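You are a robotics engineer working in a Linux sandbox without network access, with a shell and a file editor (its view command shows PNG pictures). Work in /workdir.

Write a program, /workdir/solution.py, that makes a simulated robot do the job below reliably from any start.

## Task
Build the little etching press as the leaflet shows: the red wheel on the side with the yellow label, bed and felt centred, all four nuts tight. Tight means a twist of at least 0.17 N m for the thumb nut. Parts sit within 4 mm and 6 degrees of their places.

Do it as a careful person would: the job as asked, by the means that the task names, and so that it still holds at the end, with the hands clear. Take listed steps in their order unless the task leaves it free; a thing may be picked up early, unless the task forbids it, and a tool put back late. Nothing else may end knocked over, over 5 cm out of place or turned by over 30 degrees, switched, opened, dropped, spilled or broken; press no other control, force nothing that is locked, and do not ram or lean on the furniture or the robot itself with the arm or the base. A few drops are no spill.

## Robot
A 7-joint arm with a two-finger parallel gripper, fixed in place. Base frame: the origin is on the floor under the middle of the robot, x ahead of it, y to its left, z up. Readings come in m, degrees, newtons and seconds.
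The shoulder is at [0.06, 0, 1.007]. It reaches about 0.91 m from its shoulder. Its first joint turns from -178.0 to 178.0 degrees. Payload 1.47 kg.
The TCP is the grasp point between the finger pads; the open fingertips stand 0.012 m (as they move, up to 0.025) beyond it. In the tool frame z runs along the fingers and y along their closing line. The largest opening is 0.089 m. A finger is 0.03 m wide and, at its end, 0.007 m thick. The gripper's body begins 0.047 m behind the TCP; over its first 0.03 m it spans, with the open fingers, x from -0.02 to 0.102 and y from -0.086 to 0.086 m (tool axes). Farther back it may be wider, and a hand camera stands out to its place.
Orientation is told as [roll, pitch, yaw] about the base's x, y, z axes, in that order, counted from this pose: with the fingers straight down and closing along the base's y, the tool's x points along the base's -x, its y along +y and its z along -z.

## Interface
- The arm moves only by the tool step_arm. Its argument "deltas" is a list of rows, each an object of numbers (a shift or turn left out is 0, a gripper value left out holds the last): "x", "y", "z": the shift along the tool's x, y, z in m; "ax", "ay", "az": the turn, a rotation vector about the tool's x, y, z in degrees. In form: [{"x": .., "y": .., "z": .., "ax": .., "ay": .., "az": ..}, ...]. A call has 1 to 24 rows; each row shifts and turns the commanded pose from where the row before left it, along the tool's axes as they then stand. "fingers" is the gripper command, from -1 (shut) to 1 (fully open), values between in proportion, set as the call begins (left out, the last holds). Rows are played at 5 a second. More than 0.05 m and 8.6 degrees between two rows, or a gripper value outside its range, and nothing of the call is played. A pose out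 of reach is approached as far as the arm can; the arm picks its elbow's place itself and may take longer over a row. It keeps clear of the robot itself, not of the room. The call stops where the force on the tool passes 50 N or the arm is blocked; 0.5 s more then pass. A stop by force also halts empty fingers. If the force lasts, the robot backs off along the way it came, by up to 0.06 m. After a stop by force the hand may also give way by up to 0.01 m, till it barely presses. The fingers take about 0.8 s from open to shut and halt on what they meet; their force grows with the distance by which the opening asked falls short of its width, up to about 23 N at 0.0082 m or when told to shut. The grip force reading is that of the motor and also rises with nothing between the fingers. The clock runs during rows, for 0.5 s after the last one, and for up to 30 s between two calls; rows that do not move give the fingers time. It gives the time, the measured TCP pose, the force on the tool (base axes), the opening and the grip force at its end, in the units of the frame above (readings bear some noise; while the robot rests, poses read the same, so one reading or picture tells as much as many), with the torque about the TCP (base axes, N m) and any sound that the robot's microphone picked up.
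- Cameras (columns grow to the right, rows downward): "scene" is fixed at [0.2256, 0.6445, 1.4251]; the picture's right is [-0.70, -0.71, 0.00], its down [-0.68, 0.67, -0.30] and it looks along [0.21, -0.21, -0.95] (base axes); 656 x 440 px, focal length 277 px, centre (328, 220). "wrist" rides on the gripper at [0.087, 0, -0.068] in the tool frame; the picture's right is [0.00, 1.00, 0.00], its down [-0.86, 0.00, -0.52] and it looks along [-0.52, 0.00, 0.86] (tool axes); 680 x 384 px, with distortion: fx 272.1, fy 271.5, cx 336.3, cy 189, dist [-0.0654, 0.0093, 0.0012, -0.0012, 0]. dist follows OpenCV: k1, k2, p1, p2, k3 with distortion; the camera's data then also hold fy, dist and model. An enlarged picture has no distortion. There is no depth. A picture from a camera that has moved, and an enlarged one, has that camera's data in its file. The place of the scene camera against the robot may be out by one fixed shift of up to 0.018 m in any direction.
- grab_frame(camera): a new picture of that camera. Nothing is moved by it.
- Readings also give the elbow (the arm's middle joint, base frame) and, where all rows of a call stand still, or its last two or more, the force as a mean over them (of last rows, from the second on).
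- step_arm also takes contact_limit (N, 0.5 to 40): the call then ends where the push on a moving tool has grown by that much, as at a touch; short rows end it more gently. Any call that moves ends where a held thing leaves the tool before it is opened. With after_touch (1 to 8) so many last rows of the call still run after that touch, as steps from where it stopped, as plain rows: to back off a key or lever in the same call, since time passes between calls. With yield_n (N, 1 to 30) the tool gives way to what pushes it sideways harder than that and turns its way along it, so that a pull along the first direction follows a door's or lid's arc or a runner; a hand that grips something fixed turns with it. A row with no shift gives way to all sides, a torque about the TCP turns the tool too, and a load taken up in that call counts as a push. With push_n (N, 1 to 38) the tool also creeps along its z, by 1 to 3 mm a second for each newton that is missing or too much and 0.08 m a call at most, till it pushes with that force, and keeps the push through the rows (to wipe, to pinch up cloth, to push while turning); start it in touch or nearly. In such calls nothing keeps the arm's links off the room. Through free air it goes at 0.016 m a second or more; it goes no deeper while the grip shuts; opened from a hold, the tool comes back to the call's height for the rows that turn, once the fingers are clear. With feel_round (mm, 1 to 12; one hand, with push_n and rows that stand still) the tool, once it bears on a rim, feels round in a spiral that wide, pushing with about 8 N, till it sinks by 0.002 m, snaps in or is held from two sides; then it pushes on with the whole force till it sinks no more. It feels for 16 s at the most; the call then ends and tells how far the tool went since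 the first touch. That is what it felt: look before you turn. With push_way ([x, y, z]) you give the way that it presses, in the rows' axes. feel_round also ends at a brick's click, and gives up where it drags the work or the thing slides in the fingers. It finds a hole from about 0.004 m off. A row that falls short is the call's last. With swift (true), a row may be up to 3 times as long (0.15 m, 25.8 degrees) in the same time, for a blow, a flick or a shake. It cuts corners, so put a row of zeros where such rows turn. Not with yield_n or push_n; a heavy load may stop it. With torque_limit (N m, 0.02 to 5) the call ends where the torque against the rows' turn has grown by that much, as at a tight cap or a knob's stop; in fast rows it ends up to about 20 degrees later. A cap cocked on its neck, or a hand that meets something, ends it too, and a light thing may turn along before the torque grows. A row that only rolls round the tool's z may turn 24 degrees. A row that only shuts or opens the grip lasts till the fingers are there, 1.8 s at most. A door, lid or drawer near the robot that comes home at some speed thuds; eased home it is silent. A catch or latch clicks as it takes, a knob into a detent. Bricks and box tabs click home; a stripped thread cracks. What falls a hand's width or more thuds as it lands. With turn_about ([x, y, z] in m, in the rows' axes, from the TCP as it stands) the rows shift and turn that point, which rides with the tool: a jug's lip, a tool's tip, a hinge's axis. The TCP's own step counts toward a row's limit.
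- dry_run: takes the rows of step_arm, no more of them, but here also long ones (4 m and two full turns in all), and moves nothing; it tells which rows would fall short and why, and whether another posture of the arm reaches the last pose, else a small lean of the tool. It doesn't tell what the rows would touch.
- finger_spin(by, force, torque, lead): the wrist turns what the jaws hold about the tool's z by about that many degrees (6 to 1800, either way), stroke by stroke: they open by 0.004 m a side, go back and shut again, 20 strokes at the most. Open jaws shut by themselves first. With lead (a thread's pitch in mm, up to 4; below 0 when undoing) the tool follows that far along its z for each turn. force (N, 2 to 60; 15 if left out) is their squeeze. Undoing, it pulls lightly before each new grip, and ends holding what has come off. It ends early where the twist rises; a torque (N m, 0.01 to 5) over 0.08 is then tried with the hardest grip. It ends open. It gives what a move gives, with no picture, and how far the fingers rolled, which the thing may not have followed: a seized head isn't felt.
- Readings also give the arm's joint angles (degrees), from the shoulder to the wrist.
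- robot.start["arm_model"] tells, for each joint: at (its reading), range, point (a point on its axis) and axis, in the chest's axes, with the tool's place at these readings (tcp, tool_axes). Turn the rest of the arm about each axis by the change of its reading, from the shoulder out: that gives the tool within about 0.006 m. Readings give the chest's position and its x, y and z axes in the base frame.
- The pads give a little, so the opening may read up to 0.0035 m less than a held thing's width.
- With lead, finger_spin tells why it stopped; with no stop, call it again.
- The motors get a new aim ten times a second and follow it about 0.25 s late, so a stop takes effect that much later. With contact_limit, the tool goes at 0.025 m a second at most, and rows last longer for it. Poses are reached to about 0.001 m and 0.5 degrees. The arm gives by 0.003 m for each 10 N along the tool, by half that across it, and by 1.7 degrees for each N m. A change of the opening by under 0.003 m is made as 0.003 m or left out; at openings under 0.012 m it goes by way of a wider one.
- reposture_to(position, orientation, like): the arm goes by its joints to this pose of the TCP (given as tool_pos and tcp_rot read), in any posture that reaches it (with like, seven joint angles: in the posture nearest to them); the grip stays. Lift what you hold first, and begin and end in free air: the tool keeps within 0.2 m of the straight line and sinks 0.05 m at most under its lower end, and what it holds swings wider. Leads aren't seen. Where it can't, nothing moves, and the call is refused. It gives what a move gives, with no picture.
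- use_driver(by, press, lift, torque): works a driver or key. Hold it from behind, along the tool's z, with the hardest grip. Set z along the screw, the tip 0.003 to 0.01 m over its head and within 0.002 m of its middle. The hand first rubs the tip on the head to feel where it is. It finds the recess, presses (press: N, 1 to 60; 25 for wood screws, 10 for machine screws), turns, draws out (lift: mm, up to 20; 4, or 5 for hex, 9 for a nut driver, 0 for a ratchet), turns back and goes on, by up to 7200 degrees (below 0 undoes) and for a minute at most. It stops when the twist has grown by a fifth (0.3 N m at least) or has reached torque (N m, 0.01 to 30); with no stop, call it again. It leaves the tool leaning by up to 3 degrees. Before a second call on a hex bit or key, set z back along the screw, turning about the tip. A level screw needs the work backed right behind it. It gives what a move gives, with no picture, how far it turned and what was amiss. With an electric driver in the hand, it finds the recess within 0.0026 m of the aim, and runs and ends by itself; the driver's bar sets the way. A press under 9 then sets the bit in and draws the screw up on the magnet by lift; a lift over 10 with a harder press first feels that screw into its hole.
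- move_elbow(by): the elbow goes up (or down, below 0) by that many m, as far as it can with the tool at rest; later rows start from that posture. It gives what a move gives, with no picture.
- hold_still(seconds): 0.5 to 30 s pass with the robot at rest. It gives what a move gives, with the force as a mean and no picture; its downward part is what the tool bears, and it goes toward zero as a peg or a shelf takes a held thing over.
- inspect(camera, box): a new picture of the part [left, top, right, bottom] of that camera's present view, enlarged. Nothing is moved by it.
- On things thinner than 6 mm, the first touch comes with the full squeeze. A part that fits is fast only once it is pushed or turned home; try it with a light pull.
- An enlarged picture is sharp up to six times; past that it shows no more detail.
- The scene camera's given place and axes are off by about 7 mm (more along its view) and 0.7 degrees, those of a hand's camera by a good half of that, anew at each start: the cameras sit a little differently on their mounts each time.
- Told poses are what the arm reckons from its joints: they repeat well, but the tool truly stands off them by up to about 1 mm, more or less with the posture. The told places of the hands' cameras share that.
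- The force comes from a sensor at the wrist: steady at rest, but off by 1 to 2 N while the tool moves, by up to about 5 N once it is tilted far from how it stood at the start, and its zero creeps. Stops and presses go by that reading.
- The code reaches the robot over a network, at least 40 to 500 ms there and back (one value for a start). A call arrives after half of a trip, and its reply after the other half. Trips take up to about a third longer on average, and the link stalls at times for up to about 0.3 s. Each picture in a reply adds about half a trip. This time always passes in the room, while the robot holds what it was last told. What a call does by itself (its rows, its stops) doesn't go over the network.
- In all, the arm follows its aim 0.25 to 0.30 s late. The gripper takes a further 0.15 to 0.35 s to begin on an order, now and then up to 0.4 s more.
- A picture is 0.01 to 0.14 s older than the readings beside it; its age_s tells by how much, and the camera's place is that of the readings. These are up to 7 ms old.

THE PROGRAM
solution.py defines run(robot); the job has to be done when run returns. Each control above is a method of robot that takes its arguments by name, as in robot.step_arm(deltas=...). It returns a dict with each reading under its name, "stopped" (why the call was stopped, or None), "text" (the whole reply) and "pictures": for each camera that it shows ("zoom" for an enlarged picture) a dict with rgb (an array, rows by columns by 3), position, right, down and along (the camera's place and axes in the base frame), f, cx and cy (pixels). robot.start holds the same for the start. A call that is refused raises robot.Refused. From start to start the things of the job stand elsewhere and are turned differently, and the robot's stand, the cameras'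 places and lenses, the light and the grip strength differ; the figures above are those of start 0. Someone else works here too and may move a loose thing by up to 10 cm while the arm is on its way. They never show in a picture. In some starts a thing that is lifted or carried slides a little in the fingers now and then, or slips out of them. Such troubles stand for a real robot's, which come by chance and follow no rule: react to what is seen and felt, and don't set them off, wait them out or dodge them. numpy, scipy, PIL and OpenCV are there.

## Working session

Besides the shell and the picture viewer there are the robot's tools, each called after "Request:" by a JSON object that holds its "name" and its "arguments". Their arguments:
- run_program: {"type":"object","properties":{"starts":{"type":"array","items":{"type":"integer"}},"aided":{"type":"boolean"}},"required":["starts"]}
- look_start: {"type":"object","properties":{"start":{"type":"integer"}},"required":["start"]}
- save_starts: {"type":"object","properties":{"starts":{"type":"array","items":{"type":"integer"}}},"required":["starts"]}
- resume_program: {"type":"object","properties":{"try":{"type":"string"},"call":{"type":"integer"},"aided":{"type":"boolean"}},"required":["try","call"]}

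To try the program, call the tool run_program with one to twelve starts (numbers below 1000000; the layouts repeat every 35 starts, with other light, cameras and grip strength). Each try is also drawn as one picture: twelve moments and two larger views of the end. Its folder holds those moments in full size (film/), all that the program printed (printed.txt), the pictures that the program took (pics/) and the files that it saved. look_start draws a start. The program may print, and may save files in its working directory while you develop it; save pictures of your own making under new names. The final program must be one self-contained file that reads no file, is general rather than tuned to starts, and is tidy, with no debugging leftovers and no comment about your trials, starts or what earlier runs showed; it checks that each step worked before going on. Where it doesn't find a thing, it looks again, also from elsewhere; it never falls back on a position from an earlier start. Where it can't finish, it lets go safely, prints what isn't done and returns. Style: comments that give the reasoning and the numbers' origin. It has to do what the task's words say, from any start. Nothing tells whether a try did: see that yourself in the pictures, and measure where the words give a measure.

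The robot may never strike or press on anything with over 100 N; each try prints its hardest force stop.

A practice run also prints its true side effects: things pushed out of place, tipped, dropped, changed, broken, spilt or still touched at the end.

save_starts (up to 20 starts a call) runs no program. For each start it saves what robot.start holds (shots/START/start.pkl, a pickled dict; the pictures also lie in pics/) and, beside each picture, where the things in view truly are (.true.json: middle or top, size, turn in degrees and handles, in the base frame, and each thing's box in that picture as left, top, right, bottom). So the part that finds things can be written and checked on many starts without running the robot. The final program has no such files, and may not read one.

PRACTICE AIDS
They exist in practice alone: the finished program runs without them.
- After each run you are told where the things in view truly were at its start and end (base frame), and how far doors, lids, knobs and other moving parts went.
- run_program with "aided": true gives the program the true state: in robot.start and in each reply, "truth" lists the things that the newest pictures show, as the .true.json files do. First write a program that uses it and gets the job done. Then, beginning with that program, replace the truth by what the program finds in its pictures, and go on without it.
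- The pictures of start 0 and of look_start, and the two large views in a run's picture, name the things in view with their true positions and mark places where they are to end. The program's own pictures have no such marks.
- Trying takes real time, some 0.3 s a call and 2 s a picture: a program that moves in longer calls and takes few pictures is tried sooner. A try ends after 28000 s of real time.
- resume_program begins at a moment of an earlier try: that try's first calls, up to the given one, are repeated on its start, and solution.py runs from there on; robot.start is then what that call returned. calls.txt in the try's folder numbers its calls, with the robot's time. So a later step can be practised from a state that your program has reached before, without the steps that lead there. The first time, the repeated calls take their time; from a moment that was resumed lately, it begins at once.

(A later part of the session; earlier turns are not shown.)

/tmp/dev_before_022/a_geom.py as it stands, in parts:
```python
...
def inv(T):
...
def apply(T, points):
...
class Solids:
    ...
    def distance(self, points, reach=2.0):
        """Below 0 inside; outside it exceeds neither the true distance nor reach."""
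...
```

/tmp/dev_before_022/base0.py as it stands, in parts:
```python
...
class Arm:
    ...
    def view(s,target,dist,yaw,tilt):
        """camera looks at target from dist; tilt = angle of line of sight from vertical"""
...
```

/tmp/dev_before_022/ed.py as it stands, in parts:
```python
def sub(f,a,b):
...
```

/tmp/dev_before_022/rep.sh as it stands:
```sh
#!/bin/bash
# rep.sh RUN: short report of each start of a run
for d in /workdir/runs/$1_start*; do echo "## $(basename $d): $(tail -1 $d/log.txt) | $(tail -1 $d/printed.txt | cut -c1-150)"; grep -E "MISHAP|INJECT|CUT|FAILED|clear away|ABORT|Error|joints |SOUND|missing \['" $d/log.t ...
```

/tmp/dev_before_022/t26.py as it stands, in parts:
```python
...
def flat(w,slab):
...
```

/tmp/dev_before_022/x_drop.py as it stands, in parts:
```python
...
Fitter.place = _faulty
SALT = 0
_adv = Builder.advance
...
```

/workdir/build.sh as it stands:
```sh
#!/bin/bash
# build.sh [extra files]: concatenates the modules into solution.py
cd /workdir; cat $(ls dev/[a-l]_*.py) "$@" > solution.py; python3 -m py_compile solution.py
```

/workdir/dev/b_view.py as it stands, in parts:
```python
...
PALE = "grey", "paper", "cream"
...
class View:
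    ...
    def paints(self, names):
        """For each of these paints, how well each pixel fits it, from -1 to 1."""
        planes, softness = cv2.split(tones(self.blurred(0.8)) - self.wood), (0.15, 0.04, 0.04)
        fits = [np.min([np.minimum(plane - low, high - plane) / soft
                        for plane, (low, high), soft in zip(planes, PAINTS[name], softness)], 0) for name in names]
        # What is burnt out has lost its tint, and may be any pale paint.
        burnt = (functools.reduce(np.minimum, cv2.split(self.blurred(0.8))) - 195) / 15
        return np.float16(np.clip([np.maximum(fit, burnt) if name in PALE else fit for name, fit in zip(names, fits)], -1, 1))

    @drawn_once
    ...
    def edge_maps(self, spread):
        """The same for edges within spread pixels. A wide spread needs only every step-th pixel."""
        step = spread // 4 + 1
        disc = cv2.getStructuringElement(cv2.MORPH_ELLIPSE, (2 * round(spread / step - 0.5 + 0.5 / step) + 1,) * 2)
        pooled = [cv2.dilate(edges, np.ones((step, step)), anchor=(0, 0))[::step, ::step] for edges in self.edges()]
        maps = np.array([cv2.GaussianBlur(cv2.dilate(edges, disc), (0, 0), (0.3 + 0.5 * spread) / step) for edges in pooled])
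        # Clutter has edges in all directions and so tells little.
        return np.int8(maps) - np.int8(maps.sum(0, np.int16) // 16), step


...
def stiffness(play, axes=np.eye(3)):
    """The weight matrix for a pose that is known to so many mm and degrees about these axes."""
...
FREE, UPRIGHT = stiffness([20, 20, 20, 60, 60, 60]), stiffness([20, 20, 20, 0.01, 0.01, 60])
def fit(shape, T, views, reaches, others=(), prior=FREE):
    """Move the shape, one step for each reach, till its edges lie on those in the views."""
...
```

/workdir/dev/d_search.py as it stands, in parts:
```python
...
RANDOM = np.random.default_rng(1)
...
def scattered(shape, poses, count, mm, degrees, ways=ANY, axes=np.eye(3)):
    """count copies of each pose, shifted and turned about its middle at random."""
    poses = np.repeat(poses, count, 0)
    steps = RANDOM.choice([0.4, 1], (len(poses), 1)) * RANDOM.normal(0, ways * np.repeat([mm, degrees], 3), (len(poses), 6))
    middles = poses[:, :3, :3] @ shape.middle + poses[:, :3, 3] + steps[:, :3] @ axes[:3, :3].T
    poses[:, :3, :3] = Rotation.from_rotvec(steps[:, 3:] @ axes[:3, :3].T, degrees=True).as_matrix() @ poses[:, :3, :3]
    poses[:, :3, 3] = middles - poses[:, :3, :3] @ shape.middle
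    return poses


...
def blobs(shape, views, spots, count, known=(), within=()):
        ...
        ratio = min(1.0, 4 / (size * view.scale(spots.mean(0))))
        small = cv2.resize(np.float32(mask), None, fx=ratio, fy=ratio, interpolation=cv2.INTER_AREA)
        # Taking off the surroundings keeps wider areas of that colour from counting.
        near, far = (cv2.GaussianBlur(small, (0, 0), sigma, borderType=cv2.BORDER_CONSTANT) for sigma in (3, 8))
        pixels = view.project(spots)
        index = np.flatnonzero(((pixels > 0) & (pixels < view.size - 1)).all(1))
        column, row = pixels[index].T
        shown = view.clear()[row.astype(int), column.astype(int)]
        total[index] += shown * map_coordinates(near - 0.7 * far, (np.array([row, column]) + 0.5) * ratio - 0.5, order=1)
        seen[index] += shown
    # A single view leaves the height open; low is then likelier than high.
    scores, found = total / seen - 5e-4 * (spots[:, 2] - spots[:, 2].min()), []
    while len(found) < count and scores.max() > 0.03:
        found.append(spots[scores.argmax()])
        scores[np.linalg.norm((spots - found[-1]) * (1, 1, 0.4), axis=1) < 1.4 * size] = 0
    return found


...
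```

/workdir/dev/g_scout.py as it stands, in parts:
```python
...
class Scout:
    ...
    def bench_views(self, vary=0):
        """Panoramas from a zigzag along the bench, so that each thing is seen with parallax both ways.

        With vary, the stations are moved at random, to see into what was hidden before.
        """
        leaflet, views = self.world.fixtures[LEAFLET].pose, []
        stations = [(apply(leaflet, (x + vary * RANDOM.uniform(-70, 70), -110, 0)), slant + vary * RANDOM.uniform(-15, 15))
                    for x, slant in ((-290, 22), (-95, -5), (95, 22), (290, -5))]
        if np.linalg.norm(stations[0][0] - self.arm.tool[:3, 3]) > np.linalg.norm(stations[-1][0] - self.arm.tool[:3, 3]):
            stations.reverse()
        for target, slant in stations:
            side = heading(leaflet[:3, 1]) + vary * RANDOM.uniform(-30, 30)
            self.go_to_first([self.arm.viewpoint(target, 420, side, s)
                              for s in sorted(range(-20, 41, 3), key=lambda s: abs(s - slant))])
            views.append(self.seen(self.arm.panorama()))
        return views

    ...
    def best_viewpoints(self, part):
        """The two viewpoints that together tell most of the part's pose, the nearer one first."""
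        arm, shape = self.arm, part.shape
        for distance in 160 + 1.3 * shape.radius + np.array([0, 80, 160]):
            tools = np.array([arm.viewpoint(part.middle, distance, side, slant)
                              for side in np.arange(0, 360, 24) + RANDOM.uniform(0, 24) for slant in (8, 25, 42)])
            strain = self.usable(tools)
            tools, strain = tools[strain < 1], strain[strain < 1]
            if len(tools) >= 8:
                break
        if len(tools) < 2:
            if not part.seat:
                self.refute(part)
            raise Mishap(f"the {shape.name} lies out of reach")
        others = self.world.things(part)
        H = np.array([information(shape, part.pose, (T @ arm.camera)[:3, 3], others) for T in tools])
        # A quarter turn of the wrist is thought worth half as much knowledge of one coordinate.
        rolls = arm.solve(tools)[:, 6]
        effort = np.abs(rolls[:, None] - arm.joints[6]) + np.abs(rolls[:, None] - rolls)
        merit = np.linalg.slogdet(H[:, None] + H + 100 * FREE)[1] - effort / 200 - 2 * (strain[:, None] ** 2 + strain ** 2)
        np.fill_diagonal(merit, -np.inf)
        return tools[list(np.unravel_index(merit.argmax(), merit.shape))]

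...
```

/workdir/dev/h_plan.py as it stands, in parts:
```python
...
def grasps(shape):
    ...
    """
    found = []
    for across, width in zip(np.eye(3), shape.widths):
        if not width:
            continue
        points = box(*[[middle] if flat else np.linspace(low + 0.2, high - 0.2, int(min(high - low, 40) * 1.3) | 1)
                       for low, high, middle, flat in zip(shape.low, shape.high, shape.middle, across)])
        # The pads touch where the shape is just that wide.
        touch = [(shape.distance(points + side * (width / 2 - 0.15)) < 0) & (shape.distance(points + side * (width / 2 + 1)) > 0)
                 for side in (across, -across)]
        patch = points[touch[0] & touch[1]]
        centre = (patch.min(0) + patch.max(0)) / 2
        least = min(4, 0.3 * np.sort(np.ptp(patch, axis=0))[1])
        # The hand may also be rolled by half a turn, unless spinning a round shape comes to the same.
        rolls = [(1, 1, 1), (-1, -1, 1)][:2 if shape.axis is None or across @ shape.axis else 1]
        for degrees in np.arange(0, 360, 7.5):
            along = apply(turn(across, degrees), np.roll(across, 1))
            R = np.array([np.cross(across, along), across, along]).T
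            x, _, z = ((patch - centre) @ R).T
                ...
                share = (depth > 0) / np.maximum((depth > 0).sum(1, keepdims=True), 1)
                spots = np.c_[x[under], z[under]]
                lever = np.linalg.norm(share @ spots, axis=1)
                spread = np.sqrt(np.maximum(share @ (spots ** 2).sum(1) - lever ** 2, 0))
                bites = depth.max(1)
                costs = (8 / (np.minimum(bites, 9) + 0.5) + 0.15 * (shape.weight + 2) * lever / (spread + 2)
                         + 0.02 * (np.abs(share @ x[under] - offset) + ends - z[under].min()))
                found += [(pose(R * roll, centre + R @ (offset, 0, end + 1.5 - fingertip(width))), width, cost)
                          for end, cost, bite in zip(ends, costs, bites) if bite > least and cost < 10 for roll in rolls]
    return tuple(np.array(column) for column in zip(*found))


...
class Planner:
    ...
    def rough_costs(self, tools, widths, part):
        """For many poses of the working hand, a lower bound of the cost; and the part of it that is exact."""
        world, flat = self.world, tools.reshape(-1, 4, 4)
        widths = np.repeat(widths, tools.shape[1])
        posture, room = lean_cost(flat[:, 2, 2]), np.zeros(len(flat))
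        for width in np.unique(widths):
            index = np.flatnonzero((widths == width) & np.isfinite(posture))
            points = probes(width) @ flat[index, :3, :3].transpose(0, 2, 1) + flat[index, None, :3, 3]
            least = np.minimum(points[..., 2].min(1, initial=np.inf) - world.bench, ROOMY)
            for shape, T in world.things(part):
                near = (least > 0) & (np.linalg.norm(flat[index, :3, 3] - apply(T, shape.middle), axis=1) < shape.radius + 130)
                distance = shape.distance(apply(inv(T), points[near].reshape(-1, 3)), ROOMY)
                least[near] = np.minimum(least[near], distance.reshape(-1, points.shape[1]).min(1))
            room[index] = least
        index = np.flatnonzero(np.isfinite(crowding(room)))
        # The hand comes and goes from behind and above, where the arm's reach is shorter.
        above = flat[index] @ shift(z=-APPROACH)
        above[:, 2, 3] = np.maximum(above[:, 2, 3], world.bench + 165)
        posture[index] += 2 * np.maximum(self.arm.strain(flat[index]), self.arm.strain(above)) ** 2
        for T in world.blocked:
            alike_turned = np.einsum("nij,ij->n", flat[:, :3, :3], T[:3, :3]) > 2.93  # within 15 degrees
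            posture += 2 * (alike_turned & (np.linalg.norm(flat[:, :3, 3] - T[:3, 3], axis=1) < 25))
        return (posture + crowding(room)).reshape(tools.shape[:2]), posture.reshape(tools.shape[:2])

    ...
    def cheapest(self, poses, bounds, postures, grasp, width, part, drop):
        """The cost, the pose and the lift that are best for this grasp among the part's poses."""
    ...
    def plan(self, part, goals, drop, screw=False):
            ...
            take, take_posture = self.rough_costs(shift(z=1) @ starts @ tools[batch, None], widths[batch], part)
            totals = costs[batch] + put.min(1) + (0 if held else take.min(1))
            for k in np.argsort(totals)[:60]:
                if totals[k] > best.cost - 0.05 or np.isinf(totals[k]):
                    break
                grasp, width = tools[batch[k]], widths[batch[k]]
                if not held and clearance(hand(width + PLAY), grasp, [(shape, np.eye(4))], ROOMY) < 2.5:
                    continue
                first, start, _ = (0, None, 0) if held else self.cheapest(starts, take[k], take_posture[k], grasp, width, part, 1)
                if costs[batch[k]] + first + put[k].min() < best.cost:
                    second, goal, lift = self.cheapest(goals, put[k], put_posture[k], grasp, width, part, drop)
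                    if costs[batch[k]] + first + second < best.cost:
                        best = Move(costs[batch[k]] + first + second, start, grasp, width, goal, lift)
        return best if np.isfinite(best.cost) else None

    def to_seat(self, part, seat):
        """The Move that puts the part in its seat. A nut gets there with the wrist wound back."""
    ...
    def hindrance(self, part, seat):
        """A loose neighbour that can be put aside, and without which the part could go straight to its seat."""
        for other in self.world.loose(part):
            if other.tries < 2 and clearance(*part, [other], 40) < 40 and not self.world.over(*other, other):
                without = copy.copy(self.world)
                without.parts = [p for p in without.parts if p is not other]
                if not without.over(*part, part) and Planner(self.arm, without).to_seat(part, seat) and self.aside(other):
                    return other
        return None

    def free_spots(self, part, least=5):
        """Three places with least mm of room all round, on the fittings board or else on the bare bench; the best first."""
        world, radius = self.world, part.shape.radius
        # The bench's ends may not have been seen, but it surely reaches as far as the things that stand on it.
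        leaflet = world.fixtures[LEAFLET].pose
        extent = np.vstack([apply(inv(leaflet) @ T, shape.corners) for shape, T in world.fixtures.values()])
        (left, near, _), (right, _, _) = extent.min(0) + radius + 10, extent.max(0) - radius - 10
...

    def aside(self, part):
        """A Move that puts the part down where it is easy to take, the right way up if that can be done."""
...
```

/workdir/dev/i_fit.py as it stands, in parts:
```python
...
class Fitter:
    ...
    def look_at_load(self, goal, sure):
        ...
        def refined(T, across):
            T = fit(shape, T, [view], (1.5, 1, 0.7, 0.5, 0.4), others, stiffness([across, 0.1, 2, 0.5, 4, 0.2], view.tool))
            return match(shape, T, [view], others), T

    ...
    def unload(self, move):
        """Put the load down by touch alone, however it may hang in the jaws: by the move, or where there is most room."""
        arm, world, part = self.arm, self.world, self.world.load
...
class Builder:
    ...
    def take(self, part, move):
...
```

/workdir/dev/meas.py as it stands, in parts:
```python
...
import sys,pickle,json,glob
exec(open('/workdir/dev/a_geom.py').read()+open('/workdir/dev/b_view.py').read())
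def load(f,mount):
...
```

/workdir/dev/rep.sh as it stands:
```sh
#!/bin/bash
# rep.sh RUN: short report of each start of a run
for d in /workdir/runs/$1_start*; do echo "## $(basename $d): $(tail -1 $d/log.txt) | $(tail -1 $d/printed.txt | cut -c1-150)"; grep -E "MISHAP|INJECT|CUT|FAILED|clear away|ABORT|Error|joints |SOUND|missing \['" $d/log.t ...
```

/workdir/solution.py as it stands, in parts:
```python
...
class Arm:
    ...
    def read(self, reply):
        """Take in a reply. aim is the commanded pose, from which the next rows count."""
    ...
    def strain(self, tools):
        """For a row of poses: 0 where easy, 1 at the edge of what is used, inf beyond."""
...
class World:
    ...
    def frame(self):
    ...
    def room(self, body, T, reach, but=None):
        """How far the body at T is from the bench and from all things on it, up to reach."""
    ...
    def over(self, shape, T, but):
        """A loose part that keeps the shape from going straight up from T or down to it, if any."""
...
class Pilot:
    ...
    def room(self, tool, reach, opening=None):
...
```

```bash
cd /workdir; dev/rep.sh 022 10; for d in runs/022_*; do echo $d $(grep -c "spin 1800 0.2 .*rose" $d/log.txt) $(grep -c "spin 1800 0.1[78].*rose" $d/log.txt); done; grep spin runs/022_start87/log.txt | cut -c1-330 | head -8; ls runs/022_start87/film
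```

```text
## 022_start71:   1908 END cpu 239 MB 417 | The press is built.
  1137 MISHAP in check_load : the thumb nut slipped from the jaws
## 022_start72:   1758 END cpu 209 MB 401 | The press is built.
   343    ELBOW joints  [ 54.5  56.1  46.8  78.7 -41.8  63.6 -28. ] [ 75.7  45.9  13.8  80.8 -11.3  55.2 -43.3] 
## 022_start73:   1806 END cpu 203 MB 408 | The press is built.
   418   clear away top roller
## 022_start75:   1946 END cpu 241 MB 425 | The press is built.
   217 MISHAP in check_load : the bearing slipped from the jaws
   457 MISHAP in check_load : the bed slipped from the jaws
## 022_start76:   1883 END cpu 229 MB 402 | The press is built.
   863   clear away thumb nut
  1140   clear away thumb nut
## 022_start81:   1790 END cpu 211 MB 405 | The press is built.
## 022_start84:   1901 END cpu 209 MB 406 | The press is built.
   192   clear away bearing
  1598   clear away thumb nut
## 022_start87:   1992 END cpu 211 MB 399 | The press is built.
  1686   clear away thumb nut
runs/022_start71 4 0
runs/022_start72 3 1
runs/022_start73 4 0
runs/022_start75 4 0
runs/022_start76 4 0
runs/022_start81 4 0
runs/022_start84 4 0
runs/022_start87 4 0
  1016    spin 360 0.2  F[ 26.1  37.4 135.9] up[ 0.  0. -1.] yaw -47.2 [ 50.4  50.9  -6.7  56.9   5.6  72.5 117.6] ['fingers rolled: 360.0']
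  1088    spin 1800 0.2  F[ 26.6  36.9 131. ] up[-0.    0.01 -1.  ] yaw -89.6 [ 54.8  51.1 -15.   58.5  12.8  71.4 156.7] ['fingers rolled: 1120.0']
  1152    spin 1800 0.2 the twist at the wrist rose to the torque asked for F[ 25.9  37.4 130.6] up[ 0.01 -0.   -1.  ] yaw 20.8 [45.5 50.9  3.  57.5 -2.9 71.7 53.3] ['fingers rolled: 683.0']
  1165    spin 30 0.25 the twist at the wrist rose to the torque asked for F[ 26.5  37.3 130.5] up[ 0.01  0.   -1.  ] yaw 17.7 [45.6 50.8  2.5 57.6 -2.4 71.6 56.1] ['fingers rolled: 1.0']
  1250    spin 360 0.2  F[-27.5 -36.6 136.1] up[ 0. -0. -1.] yaw -45.0 [ 53.8  30.   -5.1  91.4   2.9  58.9 118.8] ['fingers rolled: 360.0']
  1322    spin 1800 0.2  F[-27.4 -36.9 132.8] up[-0.01 -0.02 -1.  ] yaw -85.9 [ 57.5  31.1  -9.9  90.4   6.1  60.1 157.7] ['fingers rolled: 1120.0']
  1385    spin 1800 0.2 the twist at the wrist rose to the torque asked for F[-28.1 -36.5 130.9] up[ 0. -0. -1.] yaw 29.7 [41.5 30.5 10.2 91.9 -6.  58.1 49.7] ['fingers rolled: 683.0']
  1398    spin 30 0.25 the twist at the wrist rose to the torque asked for F[-27.7 -36.3 131. ] up[ 0.  0. -1.] yaw 27.2 [41.8 30.5  9.7 91.9 -5.8 58.  52. ] ['fingers rolled: 1.0']
00_0s.png
01_42s.png
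02_140s.png
03_199s.png
04_287s.png
05_412s.png
06_640s.png
07_886s.png
08_1152s.png
09_1399s.png
10_1739s.png
11_1992s.png
```

View /workdir/runs/022_start87/film.png

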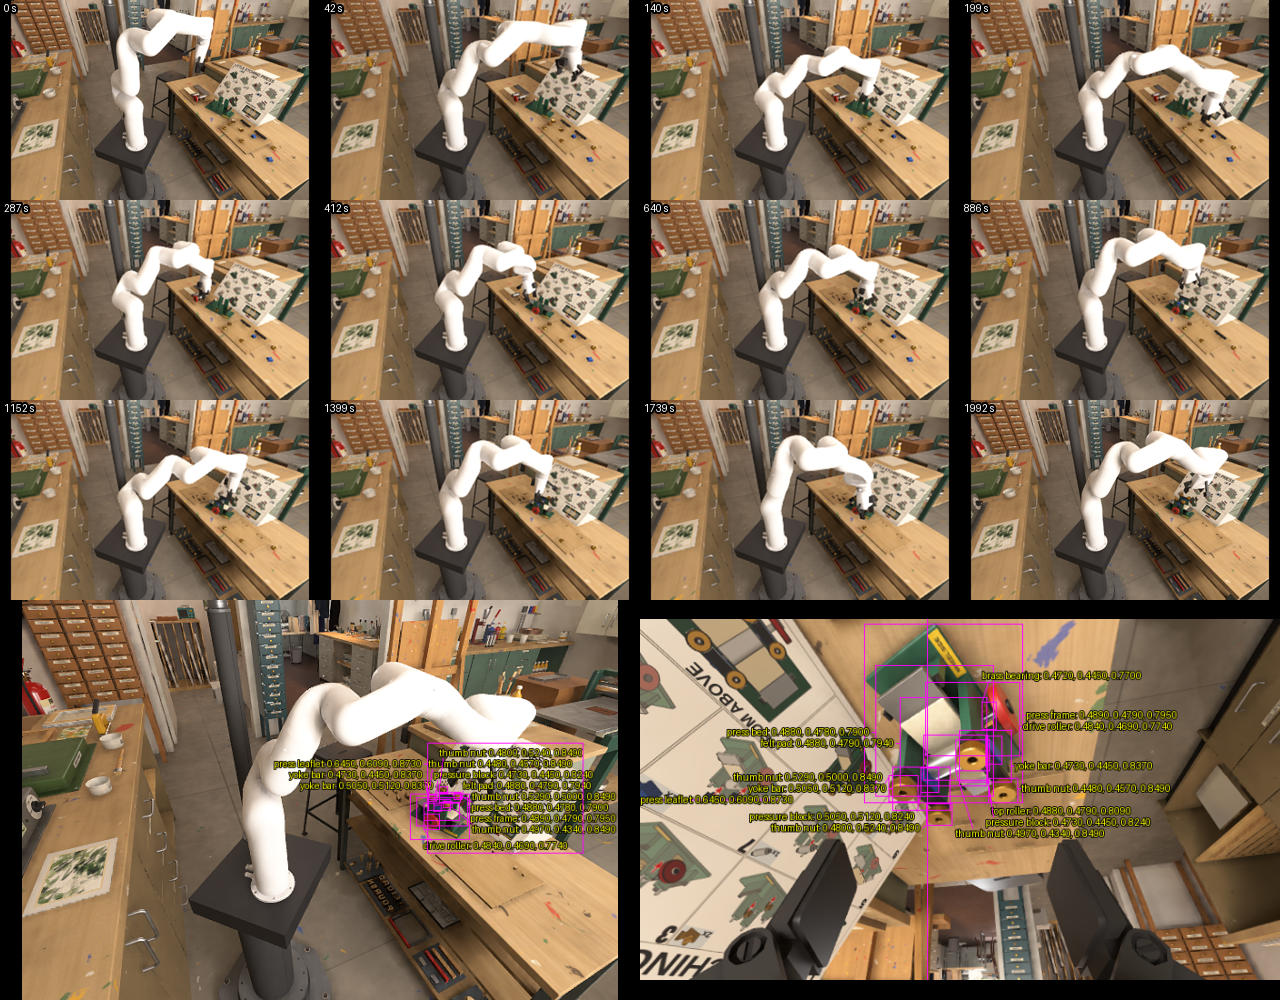

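```bash
cd /workdir; for d in runs/0{0,1}*_start* runs/020* runs/022*; do [ -f $d/log.txt ] && grep -HE "has been moved|not where it was|has moved" $d/log.txt | head -2 | cut -c1-140; done; echo; awk 'length>120{print FILENAME": "FNR": "length}' dev/[a-l]_*.py; wc -l dev/[a-l]_*.py | tail -1; python3 -m pyflakes --version 2>&1 | head -1
```

```text
runs/012_start11/log.txt:  2038 MISHAP in examine : the frame has moved
runs/014_start6/log.txt:  1298 MISHAP in examine : the thumb nut is not where it was
runs/015_start11/log.txt:   144 MISHAP in examine : the felt is not where it was
runs/017_start1/log.txt:  1544 MISHAP in grip : the thumb nut has been moved
runs/017_start10/log.txt:  1144 MISHAP in grip : the thumb nut has been moved
runs/020_start41/log.txt:   188 MISHAP in grip : the bearing has been moved

dev/b_view.py: 144: 126
dev/b_view.py: 170: 125
dev/d_search.py: 44: 124
dev/d_search.py: 125: 121
dev/g_scout.py: 127: 123
dev/g_scout.py: 129: 122
dev/g_scout.py: 262: 123
dev/h_plan.py: 43: 129
dev/h_plan.py: 71: 121
dev/h_plan.py: 134: 127
dev/h_plan.py: 198: 130
dev/h_plan.py: 219: 122
dev/h_plan.py: 224: 124
dev/i_fit.py: 72: 123
dev/i_fit.py: 155: 122
  2328 total
python3.13: No module named pyflakes
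```

```bash
cd /workdir; python3 - <<'E'
exec(open('dev/ed.py').read())
b='dev/b_view.py'
sub(b,'''        return np.float16(np.clip([np.maximum(fit, burnt) if name in PALE else fit for name, fit in zip(names, fits)], -1, 1))
''','''        fits = [np.maximum(fit, burnt) if name in PALE else fit for name, fit in zip(names, fits)]
        return np.float16(np.clip(fits, -1, 1))
''')
sub(b,'''        maps = np.array([cv2.GaussianBlur(cv2.dilate(edges, disc), (0, 0), (0.3 + 0.5 * spread) / step) for edges in pooled])
''','''        sigma = (0.3 + 0.5 * spread) / step
        maps = np.array([cv2.GaussianBlur(cv2.dilate(edges, disc), (0, 0), sigma) for edges in pooled])
''')
d='dev/d_search.py'
sub(d,'''    steps = RANDOM.choice([0.4, 1], (len(poses), 1)) * RANDOM.normal(0, ways * np.repeat([mm, degrees], 3), (len(poses), 6))
''','''    sizes = ways * np.repeat([mm, degrees], 3)
    steps = RANDOM.choice([0.4, 1], (len(poses), 1)) * RANDOM.normal(0, sizes, (len(poses), 6))
''')
sub(d,'''        total[index] += shown * map_coordinates(near - 0.7 * far, (np.array([row, column]) + 0.5) * ratio - 0.5, order=1)
''','''        where = (np.array([row, column]) + 0.5) * ratio - 0.5
        total[index] += shown * map_coordinates(near - 0.7 * far, where, order=1)
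''')
g='dev/g_scout.py'
sub(g,'''        stations = [(apply(leaflet, (x + vary * RANDOM.uniform(-70, 70), -110, 0)), slant + vary * RANDOM.uniform(-15, 15))
                    for x, slant in ((-290, 22), (-95, -5), (95, 22), (290, -5))]
        if np.linalg.norm(stations[0][0] - self.arm.tool[:3, 3]) > np.linalg.norm(stations[-1][0] - self.arm.tool[:3, 3]):
            stations.reverse()
        for target, slant in stations:
''','''        stations = np.array([(-290, 22), (-95, -5), (95, 22), (290, -5)]) + vary * RANDOM.uniform(-1, 1, (4, 2)) * (70, 15)
        if apply(inv(leaflet), self.arm.tool[:3, 3])[0] > 0:  # begin at the nearer end
            stations = stations[::-1]
        for x, slant in stations:
            target = apply(leaflet, (x, -110, 0))
'''.replace('''np.array([(-290, 22), (-95, -5), (95, 22), (290, -5)]) + vary * RANDOM.uniform(-1, 1, (4, 2)) * (70, 15)''','''[(-290, 22), (-95, -5), (95, 22), (290, -5)] + vary * RANDOM.uniform(-1, 1, (4, 2)) * (70, 15)'''))
sub(g,'''        merit = np.linalg.slogdet(H[:, None] + H + 100 * FREE)[1] - effort / 200 - 2 * (strain[:, None] ** 2 + strain ** 2)
''','''        knowledge = np.linalg.slogdet(H[:, None] + H + 100 * FREE)[1]
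        merit = knowledge - effort / 200 - 2 * (strain[:, None] ** 2 + strain ** 2)
''')
h='dev/h_plan.py'
sub(h,'''        touch = [(shape.distance(points + side * (width / 2 - 0.15)) < 0) & (shape.distance(points + side * (width / 2 + 1)) > 0)
                 for side in (across, -across)]
''','''        touch = [(shape.distance(points + side * (width / 2 - 0.15)) < 0)
                 & (shape.distance(points + side * (width / 2 + 1)) > 0) for side in (across, -across)]
''')
sub(h,'''                          for end, cost, bite in zip(ends, costs, bites) if bite > least and cost < 10 for roll in rolls]
''','''                          for end, cost, bite in zip(ends, costs, bites) if bite > least and cost < 10
                          for roll in rolls]
''')
sub(h,'''                near = (least > 0) & (np.linalg.norm(flat[index, :3, 3] - apply(T, shape.middle), axis=1) < shape.radius + 130)
''','''                apart = np.linalg.norm(flat[index, :3, 3] - apply(T, shape.middle), axis=1)
                near = (least > 0) & (apart < shape.radius + 130)
''')
sub(h,'''                first, start, _ = (0, None, 0) if held else self.cheapest(starts, take[k], take_posture[k], grasp, width, part, 1)
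''','''                first, start = 0, None
                if not held:
                    first, start, _ = self.cheapest(starts, take[k], take_posture[k], grasp, width, part, 1)
''')
sub(h,'''                if not without.over(*part, part) and Planner(self.arm, without).to_seat(part, seat) and self.aside(other):
                    return other
''','''                helps = not without.over(*part, part) and Planner(self.arm, without).to_seat(part, seat)
                if helps and self.aside(other):
                    return other
''')
sub(h,'"""Three places with least mm of room all round, on the fittings board or else on the bare bench; the best first."""','"""The three best places with least mm of room all round, on the fittings board or on the bare bench."""')
i='dev/i_fit.py'
sub(i,'''            T = fit(shape, T, [view], (1.5, 1, 0.7, 0.5, 0.4), others, stiffness([across, 0.1, 2, 0.5, 4, 0.2], view.tool))
''','''            prior = stiffness([across, 0.1, 2, 0.5, 4, 0.2], view.tool)
            T = fit(shape, T, [view], (1.5, 1, 0.7, 0.5, 0.4), others, prior)
''')
sub(i,'"""Put the load down by touch alone, however it may hang in the jaws: by the move, or where there is most room."""','"""Put the load down by touch, however it hangs in the jaws: at the move\'s goal, or where there is most room."""')
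a='dev/a_geom.py'
s=open(a).read()
if not s.startswith('"""'):
    open(a,'w').write('''"""Build the little etching press.

The wrist camera is calibrated on the fingers and on the press frame. Every thing on
the bench is then found by fitting a solid model of it to the edges and colours in
pictures from several sides.

The seats are filled in the leaflet's order. For each, a part is measured from close
by, a grasp that is free at both ends of the move is planned, the part is measured
again in the jaws, and it is lowered by touch. A seat counts as filled only once the
part has been seen in it; a nut must also have stood up to the twist. Whatever turns
out otherwise than expected raises a Mishap, upon which the robot looks again.
"""
'''+s)
E
awk 'length>120{print FILENAME": "FNR": "length}' dev/[a-l]_*.py; ./build.sh; python3 - <<'E'
import ast,re,collections
s=open('/workdir/solution.py').read(); t=ast.parse(s)
names=collections.Counter(re.findall(r'[A-Za-z_]\w*',s))
code=collections.Counter([n.id for n in ast.walk(t) if isinstance(n,ast.Name) and isinstance(n.ctx,ast.Load)]+[n.attr for n in ast.walk(t) if isinstance(n,ast.Attribute) and isinstance(n.ctx,ast.Load)])
for n in ast.walk(t):
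    if isinstance(n,(ast.FunctionDef,ast.ClassDef)) and not code[n.name] and not n.name.startswith('__'): print('unused def',n.name)
    if isinstance(n,ast.Name) and isinstance(n.ctx,ast.Store) and not code[n.id] and n.id!='_': print('unused var',n.id,n.lineno)
    if isinstance(n,ast.Attribute) and isinstance(n.ctx,ast.Store) and not code[n.attr]: print('unused attr',n.attr,n.lineno)
    if isinstance(n,ast.FunctionDef):
        used={m.id for m in ast.walk(n) if isinstance(m,ast.Name) and isinstance(m.ctx,ast.Load)}
        for a in n.args.args:
            if a.arg not in used and a.arg!='self': print('unused arg',n.name,a.arg)
        for m in ast.walk(n):
            if isinstance(m,ast.Name) and isinstance(m.ctx,ast.Store) and m.id not in used and m.id!='_': print('unused local',n.name,m.id)
E
```

```text
unused def run
```

```bash
cd /workdir; sed -i 's/^SALT = 0/SALT = 1/' dev/x_drop.py; ./build.sh dev/x_debug.py dev/x_drop.py
```

```text
(no output)
```

Request:
{"name": "run_program", "arguments": {"starts": [70,74,77,78,79,80,82,83], "aided": true}}

```text
start 70: the program ran to its end; ended at 1781 s after 764 calls; force stops 0; side effects: none; picture: runs/023_start70/film.png
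truly, at the start (base frame, m): press frame middle [0.364, 0.51, 0.795], turned 133.0 degrees; drive roller middle [0.233, 0.589, 0.778], turned -45.0 degrees; press bed middle [0.217, 0.74, 0.76], turned -45.0 degrees; felt pad middle [0.131, 0.7, 0.758], turned -62.0 degrees; top roller middle [0.144, 0.613, 0.761], turned -31.0 degrees; brass bearing middle [0.46, 0.431, 0.748], turned -36.0 degrees; pressure block middle [0.486, 0.374, 0.756], turned -68.0 degrees; yoke bar middle [0.547, 0.41, 0.761], turned -45.0 degrees; brass bearing middle [0.519, 0.344, 0.756], turned -45.0 degrees; pressure block middle [0.628, 0.199, 0.748], turned -163.0 degrees; yoke bar middle [0.622, 0.335, 0.761], turned -45.0 degrees; thumb nut middle [0.434, 0.336, 0.755], turned -45.0 degrees; thumb nut middle [0.467, 0.278, 0.755], turned 97.0 degrees; thumb nut middle [0.514, 0.249, 0.755], turned -4.0 degrees; thumb nut middle [0.586, 0.224, 0.755], turned 79.0 degrees; fittings board middle [0.535, 0.323, 0.748], turned -45.0 degrees
truly, at the end (base frame, m): press frame middle [0.364, 0.51, 0.795], turned 133.0 degrees; drive roller middle [0.371, 0.518, 0.774], turned 133.0 degrees; press bed middle [0.363, 0.51, 0.79], turned 133.0 degrees; felt pad middle [0.364, 0.508, 0.794], turned 133.0 degrees; top roller middle [0.364, 0.511, 0.809], turned -47.0 degrees; brass bearing middle [0.336, 0.485, 0.77], turned -47.0 degrees; pressure block middle [0.336, 0.485, 0.824], turned -47.0 degrees; yoke bar middle [0.337, 0.484, 0.837], turned -47.0 degrees; pressure block middle [0.39, 0.536, 0.824], turned 133.0 degrees; yoke bar middle [0.39, 0.536, 0.837], turned -46.0 degrees; thumb nut middle [0.318, 0.505, 0.849], turned 33.0 degrees; thumb nut middle [0.467, 0.278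, 0.755], turned 97.0 degrees; thumb nut middle [0.514, 0.249, 0.755], turned -4.0 degrees; thumb nut middle [0.586, 0.224, 0.755], turned 79.0 degrees; roller board middle [0.189, 0.669, 0.756], turned -45.0 degrees; press leaflet middle [0.525, 0.652, 0.873], turned -45.0 degrees
Looking again: the jaws did not get the bearing.
Looking again: injected slip.
Looking again: the bed had to be put down by touch.
Looking again: the top roller had to be put down by touch.
Looking again: injected slip.
Looking again: injected slip.

start 74: the program ran to its end; ended at 1743 s after 700 calls; force stops 0; side effects: none; picture: runs/023_start74/film.png
truly, at the start (base frame, m): press frame middle [0.33, 0.449, 0.795], turned -51.0 degrees; drive roller middle [0.163, 0.491, 0.778], turned -44.0 degrees; press bed middle [0.146, 0.643, 0.76], turned -44.0 degrees; felt pad middle [0.051, 0.588, 0.758], turned -44.0 degrees; top roller middle [0.117, 0.524, 0.77], turned -44.0 degrees; brass bearing middle [0.439, 0.206, 0.756], turned -65.0 degrees; pressure block middle [0.579, 0.3, 0.753], turned 23.0 degrees; yoke bar middle [0.477, 0.339, 0.761], turned -45.0 degrees; brass bearing middle [0.469, 0.242, 0.756], turned -65.0 degrees; pressure block middle [0.525, 0.167, 0.756], turned 36.0 degrees; yoke bar middle [0.552, 0.264, 0.761], turned -45.0 degrees; thumb nut middle [0.364, 0.266, 0.755], turned -45.0 degrees; thumb nut middle [0.308, 0.287, 0.747], turned -158.0 degrees; thumb nut middle [0.401, 0.224, 0.755], turned -135.0 degrees; thumb nut middle [0.594, 0.154, 0.747], turned -25.0 degrees; roller board middle [0.119, 0.571, 0.756], turned -44.0 degrees
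truly, at the end (base frame, m): press frame middle [0.33, 0.449, 0.795], turned -51.0 degrees; drive roller middle [0.322, 0.442, 0.774], turned -51.0 degrees; press bed middle [0.329, 0.451, 0.79], turned -51.0 degrees; felt pad middle [0.331, 0.449, 0.794], turned -51.0 degrees; top roller middle [0.33, 0.449, 0.809], turned 129.0 degrees; brass bearing middle [0.302, 0.426, 0.77], turned -51.0 degrees; pressure block middle [0.359, 0.473, 0.824], turned 130.0 degrees; yoke bar middle [0.359, 0.472, 0.837], turned -51.0 degrees; brass bearing middle [0.359, 0.473, 0.77], turned -51.0 degrees; pressure block middle [0.302, 0.426, 0.824], turned -51.0 degrees; yoke bar middle [0.301, 0.425, 0.837], turned -51.0 degrees; thumb nut middle [0.364, 0.266, 0.755], turned -45.0 degrees; thumb nut middle [0.376, 0.452, 0.849], turned -16.0 degrees; thumb nut middle [0.401, 0.224, 0.755], turned -135.0 degrees; thumb nut middle [0.594, 0.154, 0.747], turned -25.0 degrees; press leaflet middle [0.472, 0.566, 0.873], turned -44.0 degrees
Looking again: injected slip.
Looking again: the felt had to be put down by touch.
Looking again: injected slip.
Looking again: the top roller slipped from the jaws.
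Looking again: injected slip.

start 77: the program ran to its end; ended at 3093 s after 1250 calls; force stops 0; side effects: none; picture: runs/023_start77/film.png
truly, at the start (base frame, m): press frame middle [0.343, 0.46, 0.795], turned -43.0 degrees; drive roller middle [0.146, 0.437, 0.759], turned 129.0 degrees; press bed middle [0.142, 0.67, 0.76], turned -44.0 degrees; felt pad middle [0.047, 0.615, 0.758], turned -44.0 degrees; top roller middle [0.113, 0.551, 0.77], turned -44.0 degrees; brass bearing middle [0.467, 0.195, 0.756], turned -76.0 degrees; pressure block middle [0.518, 0.238, 0.756], turned 140.0 degrees; yoke bar middle [0.477, 0.339, 0.761], turned -45.0 degrees; brass bearing middle [0.479, 0.286, 0.756], turned -65.0 degrees; pressure block middle [0.677, 0.237, 0.748], turned -79.0 degrees; yoke bar middle [0.552, 0.264, 0.761], turned -45.0 degrees; thumb nut middle [0.364, 0.266, 0.755], turned -45.0 degrees; thumb nut middle [0.419, 0.212, 0.755], turned -98.0 degrees; thumb nut middle [0.349, 0.338, 0.747], turned -74.0 degrees; thumb nut middle [0.564, 0.117, 0.747], turned -42.0 degrees; fittings board middle [0.465, 0.252, 0.748], turned -45.0 degrees
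truly, at the end (base frame, m): press frame middle [0.343, 0.46, 0.795], turned -43.0 degrees; drive roller middle [0.336, 0.452, 0.774], turned -43.0 degrees; press bed middle [0.345, 0.458, 0.79], turned 137.0 degrees; felt pad middle [0.344, 0.46, 0.794], turned -43.0 degrees; top roller middle [0.343, 0.46, 0.809], turned -43.0 degrees; brass bearing middle [0.368, 0.487, 0.77], turned -44.0 degrees; pressure block middle [0.369, 0.487, 0.824], turned -43.0 degrees; yoke bar middle [0.369, 0.486, 0.837], turned 137.0 degrees; pressure block middle [0.318, 0.433, 0.824], turned 137.0 degrees; yoke bar middle [0.318, 0.432, 0.837], turned -43.0 degrees; thumb nut middle [0.388, 0.468, 0.849], turned 28.0 degrees; thumb nut middle [0.298, 0.451, 0.849], turned -34.0 degrees; thumb nut middle [0.436, 0.45, 0.75], turned 175.0 degrees; thumb nut middle [0.338, 0.414, 0.849], turned 112.0 degrees; press leaflet middle [0.425, 0.613, 0.873], turned -45.0 degrees; fittings board middle [0.465, 0.252, 0.748], turned -45.0 degrees
Looking again: the bearing would not go in.
Looking again: injected slip.
Looking again: the yoke bar had to be put down by touch.
Looking again: injected slip.
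Looking again: injected slip.
Looking again: no way was found to take the thumb nut.
Looking again: no way was found to take the thumb nut.
Looking again: the thumb nut has been moved.
Looking again: no way was found to take the thumb nut.
Looking again: no way was found to take the thumb nut.
Looking again: no way was found to take the thumb nut.
Looking again: no way was found to take the thumb nut.
Looking again: no way was found to take the thumb nut.
Looking again: no way was found to take the thumb nut.
Looking again: no way was found to take the thumb nut.
Looking again: no way was found to take the thumb nut.
Looking again: no way was found to take the thumb nut.
Looking again: no way was found to take the thumb nut.
Looking again: no way was found to take the thumb nut.
Looking again: no way was found to take the thumb nut.

start 78: the program ran to its end; ended at 2362 s after 806 calls; force stops 0; side effects: none; picture: runs/023_start78/film.png
truly, at the start (base frame, m): press frame middle [0.226, 0.4, 0.795], turned -148.0 degrees; drive roller middle [0.13, 0.476, 0.778], turned -48.0 degrees; press bed middle [0.123, 0.628, 0.76], turned -48.0 degrees; felt pad middle [0.025, 0.579, 0.758], turned -48.0 degrees; top roller middle [0.086, 0.511, 0.77], turned -48.0 degrees; brass bearing middle [0.27, 0.26, 0.748], turned -27.0 degrees; pressure block middle [0.442, 0.213, 0.756], turned -135.0 degrees; yoke bar middle [0.441, 0.304, 0.761], turned -45.0 degrees; brass bearing middle [0.496, 0.206, 0.756], turned -49.0 degrees; pressure block middle [0.514, 0.071, 0.748], turned 47.0 degrees; yoke bar middle [0.516, 0.229, 0.761], turned -45.0 degrees; thumb nut middle [0.328, 0.23, 0.755], turned -45.0 degrees; thumb nut middle [0.337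, 0.306, 0.752], turned -132.0 degrees; thumb nut middle [0.385, 0.202, 0.755], turned -141.0 degrees; thumb nut middle [0.549, 0.109, 0.747], turned -144.0 degrees; roller board middle [0.091, 0.558, 0.756], turned -48.0 degrees
truly, at the end (base frame, m): press frame middle [0.226, 0.4, 0.795], turned -148.0 degrees; drive roller middle [0.221, 0.409, 0.774], turned -148.0 degrees; press bed middle [0.227, 0.4, 0.79], turned -148.0 degrees; felt pad middle [0.227, 0.401, 0.794], turned -148.0 degrees; top roller middle [0.227, 0.4, 0.809], turned 32.0 degrees; pressure block middle [0.246, 0.369, 0.824], turned -148.0 degrees; yoke bar middle [0.246, 0.369, 0.837], turned 32.0 degrees; brass bearing middle [0.246, 0.369, 0.77], turned 32.0 degrees; pressure block middle [0.207, 0.431, 0.824], turned 32.0 degrees; yoke bar middle [0.206, 0.431, 0.837], turned 32.0 degrees; thumb nut middle [0.184, 0.417, 0.849], turned -77.0 degrees; thumb nut middle [0.269, 0.383, 0.849], turned -127.0 degrees; thumb nut middle [0.223, 0.354, 0.849], turned 60.0 degrees; thumb nut middle [0.23, 0.446, 0.849], turned -130.0 degrees; press leaflet middle [0.419, 0.546, 0.873], turned -45.0 degrees; fittings board middle [0.429, 0.217, 0.748], turned -45.0 degrees
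Looking again: injected slip.
Looking again: injected slip.
Looking again: the felt had to be put down by touch.
Looking again: injected slip.
The press is built.

start 79: the program ran to its end; ended at 2491 s after 859 calls; force stops 0; side effects: none; picture: runs/023_start79/film.png
truly, at the start (base frame, m): press frame middle [0.329, 0.526, 0.795], turned -41.0 degrees; drive roller middle [0.171, 0.586, 0.778], turned -43.0 degrees; press bed middle [0.151, 0.737, 0.76], turned -43.0 degrees; felt pad middle [0.107, 0.634, 0.798], turned 133.0 degrees; top roller middle [0.107, 0.64, 0.761], turned -41.0 degrees; brass bearing middle [0.305, 0.366, 0.748], turned -17.0 degrees; pressure block middle [0.494, 0.295, 0.756], turned 22.0 degrees; yoke bar middle [0.477, 0.41, 0.761], turned -45.0 degrees; brass bearing middle [0.448, 0.344, 0.756], turned -45.0 degrees; pressure block middle [0.63, 0.384, 0.748], turned 87.0 degrees; yoke bar middle [0.552, 0.335, 0.761], turned -45.0 degrees; thumb nut middle [0.366, 0.37, 0.755], turned -62.0 degrees; thumb nut middle [0.402, 0.298, 0.755], turned -45.0 degrees; thumb nut middle [0.44, 0.26, 0.755], turned -45.0 degrees; thumb nut middle [0.498, 0.218, 0.755], turned -10.0 degrees; roller board middle [0.125, 0.665, 0.756], turned -43.0 degrees
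truly, at the end (base frame, m): press frame middle [0.329, 0.526, 0.795], turned -41.0 degrees; drive roller middle [0.321, 0.518, 0.774], turned -41.0 degrees; press bed middle [0.329, 0.526, 0.79], turned -41.0 degrees; felt pad middle [0.328, 0.529, 0.794], turned -41.0 degrees; top roller middle [0.33, 0.526, 0.809], turned -41.0 degrees; pressure block middle [0.354, 0.554, 0.824], turned 139.0 degrees; yoke bar middle [0.353, 0.555, 0.837], turned 138.0 degrees; brass bearing middle [0.304, 0.499, 0.77], turned 139.0 degrees; pressure block middle [0.305, 0.499, 0.824], turned -41.0 degrees; yoke bar middle [0.304, 0.498, 0.837], turned -41.0 degrees; thumb nut middle [0.284, 0.516, 0.849], turned 80.0 degrees; thumb nut middle [0.374, 0.536, 0.849], turned 84.0 degrees; thumb nut middle [0.439, 0.261, 0.755], turned -45.0 degrees; thumb nut middle [0.497, 0.218, 0.755], turned -10.0 degrees; press leaflet middle [0.382, 0.73, 0.873], turned -45.0 degrees; roller board middle [0.125, 0.665, 0.756], turned -43.0 degrees
Looking again: the fingers met something beside the drive roller.
Looking again: injected slip.
Looking again: injected slip.
Looking again: the felt had to be put down by touch.
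Looking again: injected slip.

start 80: the program ran to its end; ended at 1559 s after 814 calls; force stops 0; side effects: none; picture: runs/023_start80/film.png
truly, at the start (base frame, m): press frame middle [0.508, 0.19, 0.795], turned -93.0 degrees; drive roller middle [0.431, 0.348, 0.778], turned -87.0 degrees; press bed middle [0.52, 0.471, 0.76], turned -87.0 degrees; felt pad middle [0.414, 0.495, 0.758], turned -87.0 degrees; top roller middle [0.419, 0.403, 0.77], turned -87.0 degrees; brass bearing middle [0.433, -0.043, 0.756], turned 173.0 degrees; pressure block middle [0.574, -0.045, 0.748], turned -70.0 degrees; yoke bar middle [0.527, 0.003, 0.761], turned -90.0 degrees; brass bearing middle [0.485, -0.101, 0.756], turned -159.0 degrees; pressure block middle [0.512, -0.213, 0.748], turned 27.0 degrees; yoke bar middle [0.527, -0.103, 0.761], turned -90.0 degrees; thumb nut middle [0.373, 0.067, 0.751], turned -35.0 degrees; thumb nut middle [0.395, -0.023, 0.755], turned -90.0 degrees; thumb nut middle [0.395, -0.077, 0.755], turned -90.0 degrees; thumb nut middle [0.428, -0.222, 0.747], turned 45.0 degrees; fittings board middle [0.457, -0.05, 0.748], turned -90.0 degrees
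truly, at the end (base frame, m): press frame middle [0.508, 0.19, 0.795], turned -93.0 degrees; drive roller middle [0.497, 0.19, 0.774], turned -92.0 degrees; press bed middle [0.509, 0.192, 0.79], turned -93.0 degrees; felt pad middle [0.491, 0.199, 0.815], turned 87.0 degrees; top roller middle [0.419, 0.403, 0.77], turned -87.0 degrees; brass bearing middle [0.545, 0.188, 0.77], turned -92.0 degrees; pressure block middle [0.574, -0.045, 0.748], turned -70.0 degrees; yoke bar middle [0.527, 0.003, 0.761], turned -90.0 degrees; brass bearing middle [0.471, 0.191, 0.77], turned 87.0 degrees; pressure block middle [0.512, -0.213, 0.748], turned 27.0 degrees; yoke bar middle [0.527, -0.103, 0.761], turned -90.0 degrees; thumb nut middle [0.373, 0.067, 0.751], turned -35.0 degrees; thumb nut middle [0.395, -0.023, 0.755], turned -90.0 degrees; thumb nut middle [0.395, -0.077, 0.755], turned -90.0 degrees; thumb nut middle [0.428, -0.222, 0.747], turned 45.0 degrees; press leaflet middle [0.682, 0.19, 0.873], turned -90.0 degrees
Looking again: injected slip.
Looking again: the jaws did not get the bearing.
Looking again: the bed is not where it was.
Looking again: the bed is not where it was.
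Looking again: a bed is missing.
Looking again: a bed is missing.
Looking again: a bed is missing.
Looking again: the felt is not where it was.
Looking again: injected slip.
Looking again: the jaws did not get the felt.
Looking again: the felt has been moved.
Looking again: no way was found to take the felt.
Looking again: no way was found to take the felt.
Looking again: the felt is not where it was.
Looking again: a felt is missing.
Looking again: a felt is missing.
Looking again: a felt is missing.
Looking again: no way was found to take the felt.

start 82: the program ran to its end; ended at 2250 s after 995 calls; force stops 0; side effects: none; picture: runs/023_start82/film.png
truly, at the start (base frame, m): press frame middle [0.296, 0.428, 0.795], turned -4.0 degrees; drive roller middle [0.158, 0.512, 0.778], turned -43.0 degrees; press bed middle [0.139, 0.663, 0.76], turned -43.0 degrees; felt pad middle [0.045, 0.608, 0.758], turned -43.0 degrees; top roller middle [0.112, 0.545, 0.77], turned -43.0 degrees; brass bearing middle [0.421, 0.319, 0.756], turned -73.0 degrees; pressure block middle [0.485, 0.236, 0.756], turned -45.0 degrees; yoke bar middle [0.477, 0.339, 0.761], turned -45.0 degrees; brass bearing middle [0.448, 0.273, 0.756], turned -45.0 degrees; pressure block middle [0.639, 0.224, 0.748], turned 153.0 degrees; yoke bar middle [0.552, 0.264, 0.761], turned -45.0 degrees; thumb nut middle [0.364, 0.266, 0.755], turned -45.0 degrees; thumb nut middle [0.393, 0.213, 0.755], turned -52.0 degrees; thumb nut middle [0.44, 0.189, 0.755], turned -45.0 degrees; thumb nut middle [0.538, 0.119, 0.747], turned 123.0 degrees; roller board middle [0.112, 0.592, 0.756], turned -43.0 degrees
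truly, at the end (base frame, m): press frame middle [0.296, 0.428, 0.795], turned -4.0 degrees; drive roller middle [0.295, 0.417, 0.774], turned -4.0 degrees; press bed middle [0.296, 0.427, 0.79], turned -4.0 degrees; felt pad middle [0.297, 0.429, 0.794], turned 175.0 degrees; top roller middle [0.296, 0.428, 0.809], turned -4.0 degrees; brass bearing middle [0.299, 0.464, 0.77], turned 176.0 degrees; pressure block middle [0.364, 0.524, 0.748], turned -47.0 degrees; yoke bar middle [0.477, 0.339, 0.761], turned -45.0 degrees; brass bearing middle [0.294, 0.39, 0.77], turned -4.0 degrees; pressure block middle [0.299, 0.464, 0.824], turned 176.0 degrees; yoke bar middle [0.552, 0.264, 0.761], turned -45.0 degrees; thumb nut middle [0.364, 0.266, 0.755], turned -45.0 degrees; thumb nut middle [0.393, 0.213, 0.755], turned -52.0 degrees; thumb nut middle [0.44, 0.189, 0.755], turned -45.0 degrees; thumb nut middle [0.538, 0.119, 0.747], turned 123.0 degrees; fittings board middle [0.465, 0.252, 0.748], turned -45.0 degrees
Looking again: the bed had to be put down by touch.
Looking again: injected slip.
Looking again: injected slip.
Looking again: injected slip.
Looking again: no way was found to take the pressure block.
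Looking again: no way was found to take the pressure block.
Looking again: no way was found to take the pressure block.
Looking again: no way was found to take the pressure block.
Looking again: no way was found to take the pressure block.
Looking again: no way was found to take the pressure block.
Looking again: no way was found to take the pressure block.
Looking again: no way was found to take the pressure block.
Looking again: no way was found to take the pressure block.
Looking again: no way was found to take the pressure block.
Looking again: no way was found to take the pressure block.
Looking again: no way was found to take the pressure block.
Looking again: no way was found to take the pressure block.
Looking again: no way was found to take the pressure block.
Looking again: no way was found to take the pressure block.

start 83: the program ran to its end; ended at 1670 s after 695 calls; force stops 0; side effects: none; picture: runs/023_start83/film.png
truly, at the start (base frame, m): press frame middle [0.307, 0.486, 0.795], turned -43.0 degrees; drive roller middle [0.129, 0.478, 0.762], turned -145.0 degrees; press bed middle [0.111, 0.705, 0.76], turned -45.0 degrees; felt pad middle [0.02, 0.652, 0.773], turned -49.0 degrees; top roller middle [0.028, 0.572, 0.761], turned -45.0 degrees; brass bearing middle [0.347, 0.346, 0.756], turned 11.0 degrees; pressure block middle [0.506, 0.386, 0.748], turned -8.0 degrees; yoke bar middle [0.441, 0.375, 0.761], turned -45.0 degrees; brass bearing middle [0.42, 0.317, 0.756], turned 84.0 degrees; pressure block middle [0.579, 0.178, 0.748], turned -22.0 degrees; yoke bar middle [0.516, 0.3, 0.761], turned -45.0 degrees; thumb nut middle [0.268, 0.329, 0.747], turned -142.0 degrees; thumb nut middle [0.334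, 0.281, 0.755], turned 27.0 degrees; thumb nut middle [0.405, 0.225, 0.755], turned -45.0 degrees; thumb nut middle [0.48, 0.133, 0.747], turned -69.0 degrees; fittings board middle [0.429, 0.288, 0.748], turned -45.0 degrees
truly, at the end (base frame, m): press frame middle [0.307, 0.486, 0.795], turned -43.0 degrees; drive roller middle [0.3, 0.478, 0.774], turned -43.0 degrees; press bed middle [0.308, 0.485, 0.79], turned 137.0 degrees; felt pad middle [0.307, 0.486, 0.794], turned -44.0 degrees; top roller middle [0.308, 0.486, 0.809], turned -43.0 degrees; pressure block middle [0.282, 0.459, 0.824], turned -44.0 degrees; yoke bar middle [0.333, 0.513, 0.837], turned -44.0 degrees; brass bearing middle [0.282, 0.459, 0.77], turned -43.0 degrees; pressure block middle [0.333, 0.512, 0.824], turned 137.0 degrees; yoke bar middle [0.282, 0.458, 0.837], turned -43.0 degrees; thumb nut middle [0.352, 0.494, 0.849], turned 154.0 degrees; thumb nut middle [0.334, 0.281, 0.755], turned 27.0 degrees; thumb nut middle [0.405, 0.225, 0.755], turned -45.0 degrees; thumb nut middle [0.48, 0.133, 0.747], turned -69.0 degrees; press leaflet middle [0.385, 0.644, 0.873], turned -45.0 degrees; roller board middle [0.083, 0.634, 0.756], turned -45.0 degrees
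Looking again: injected slip.
Looking again: the felt had to be put down by touch.
Looking again: injected slip.
Looking again: injected slip.
```

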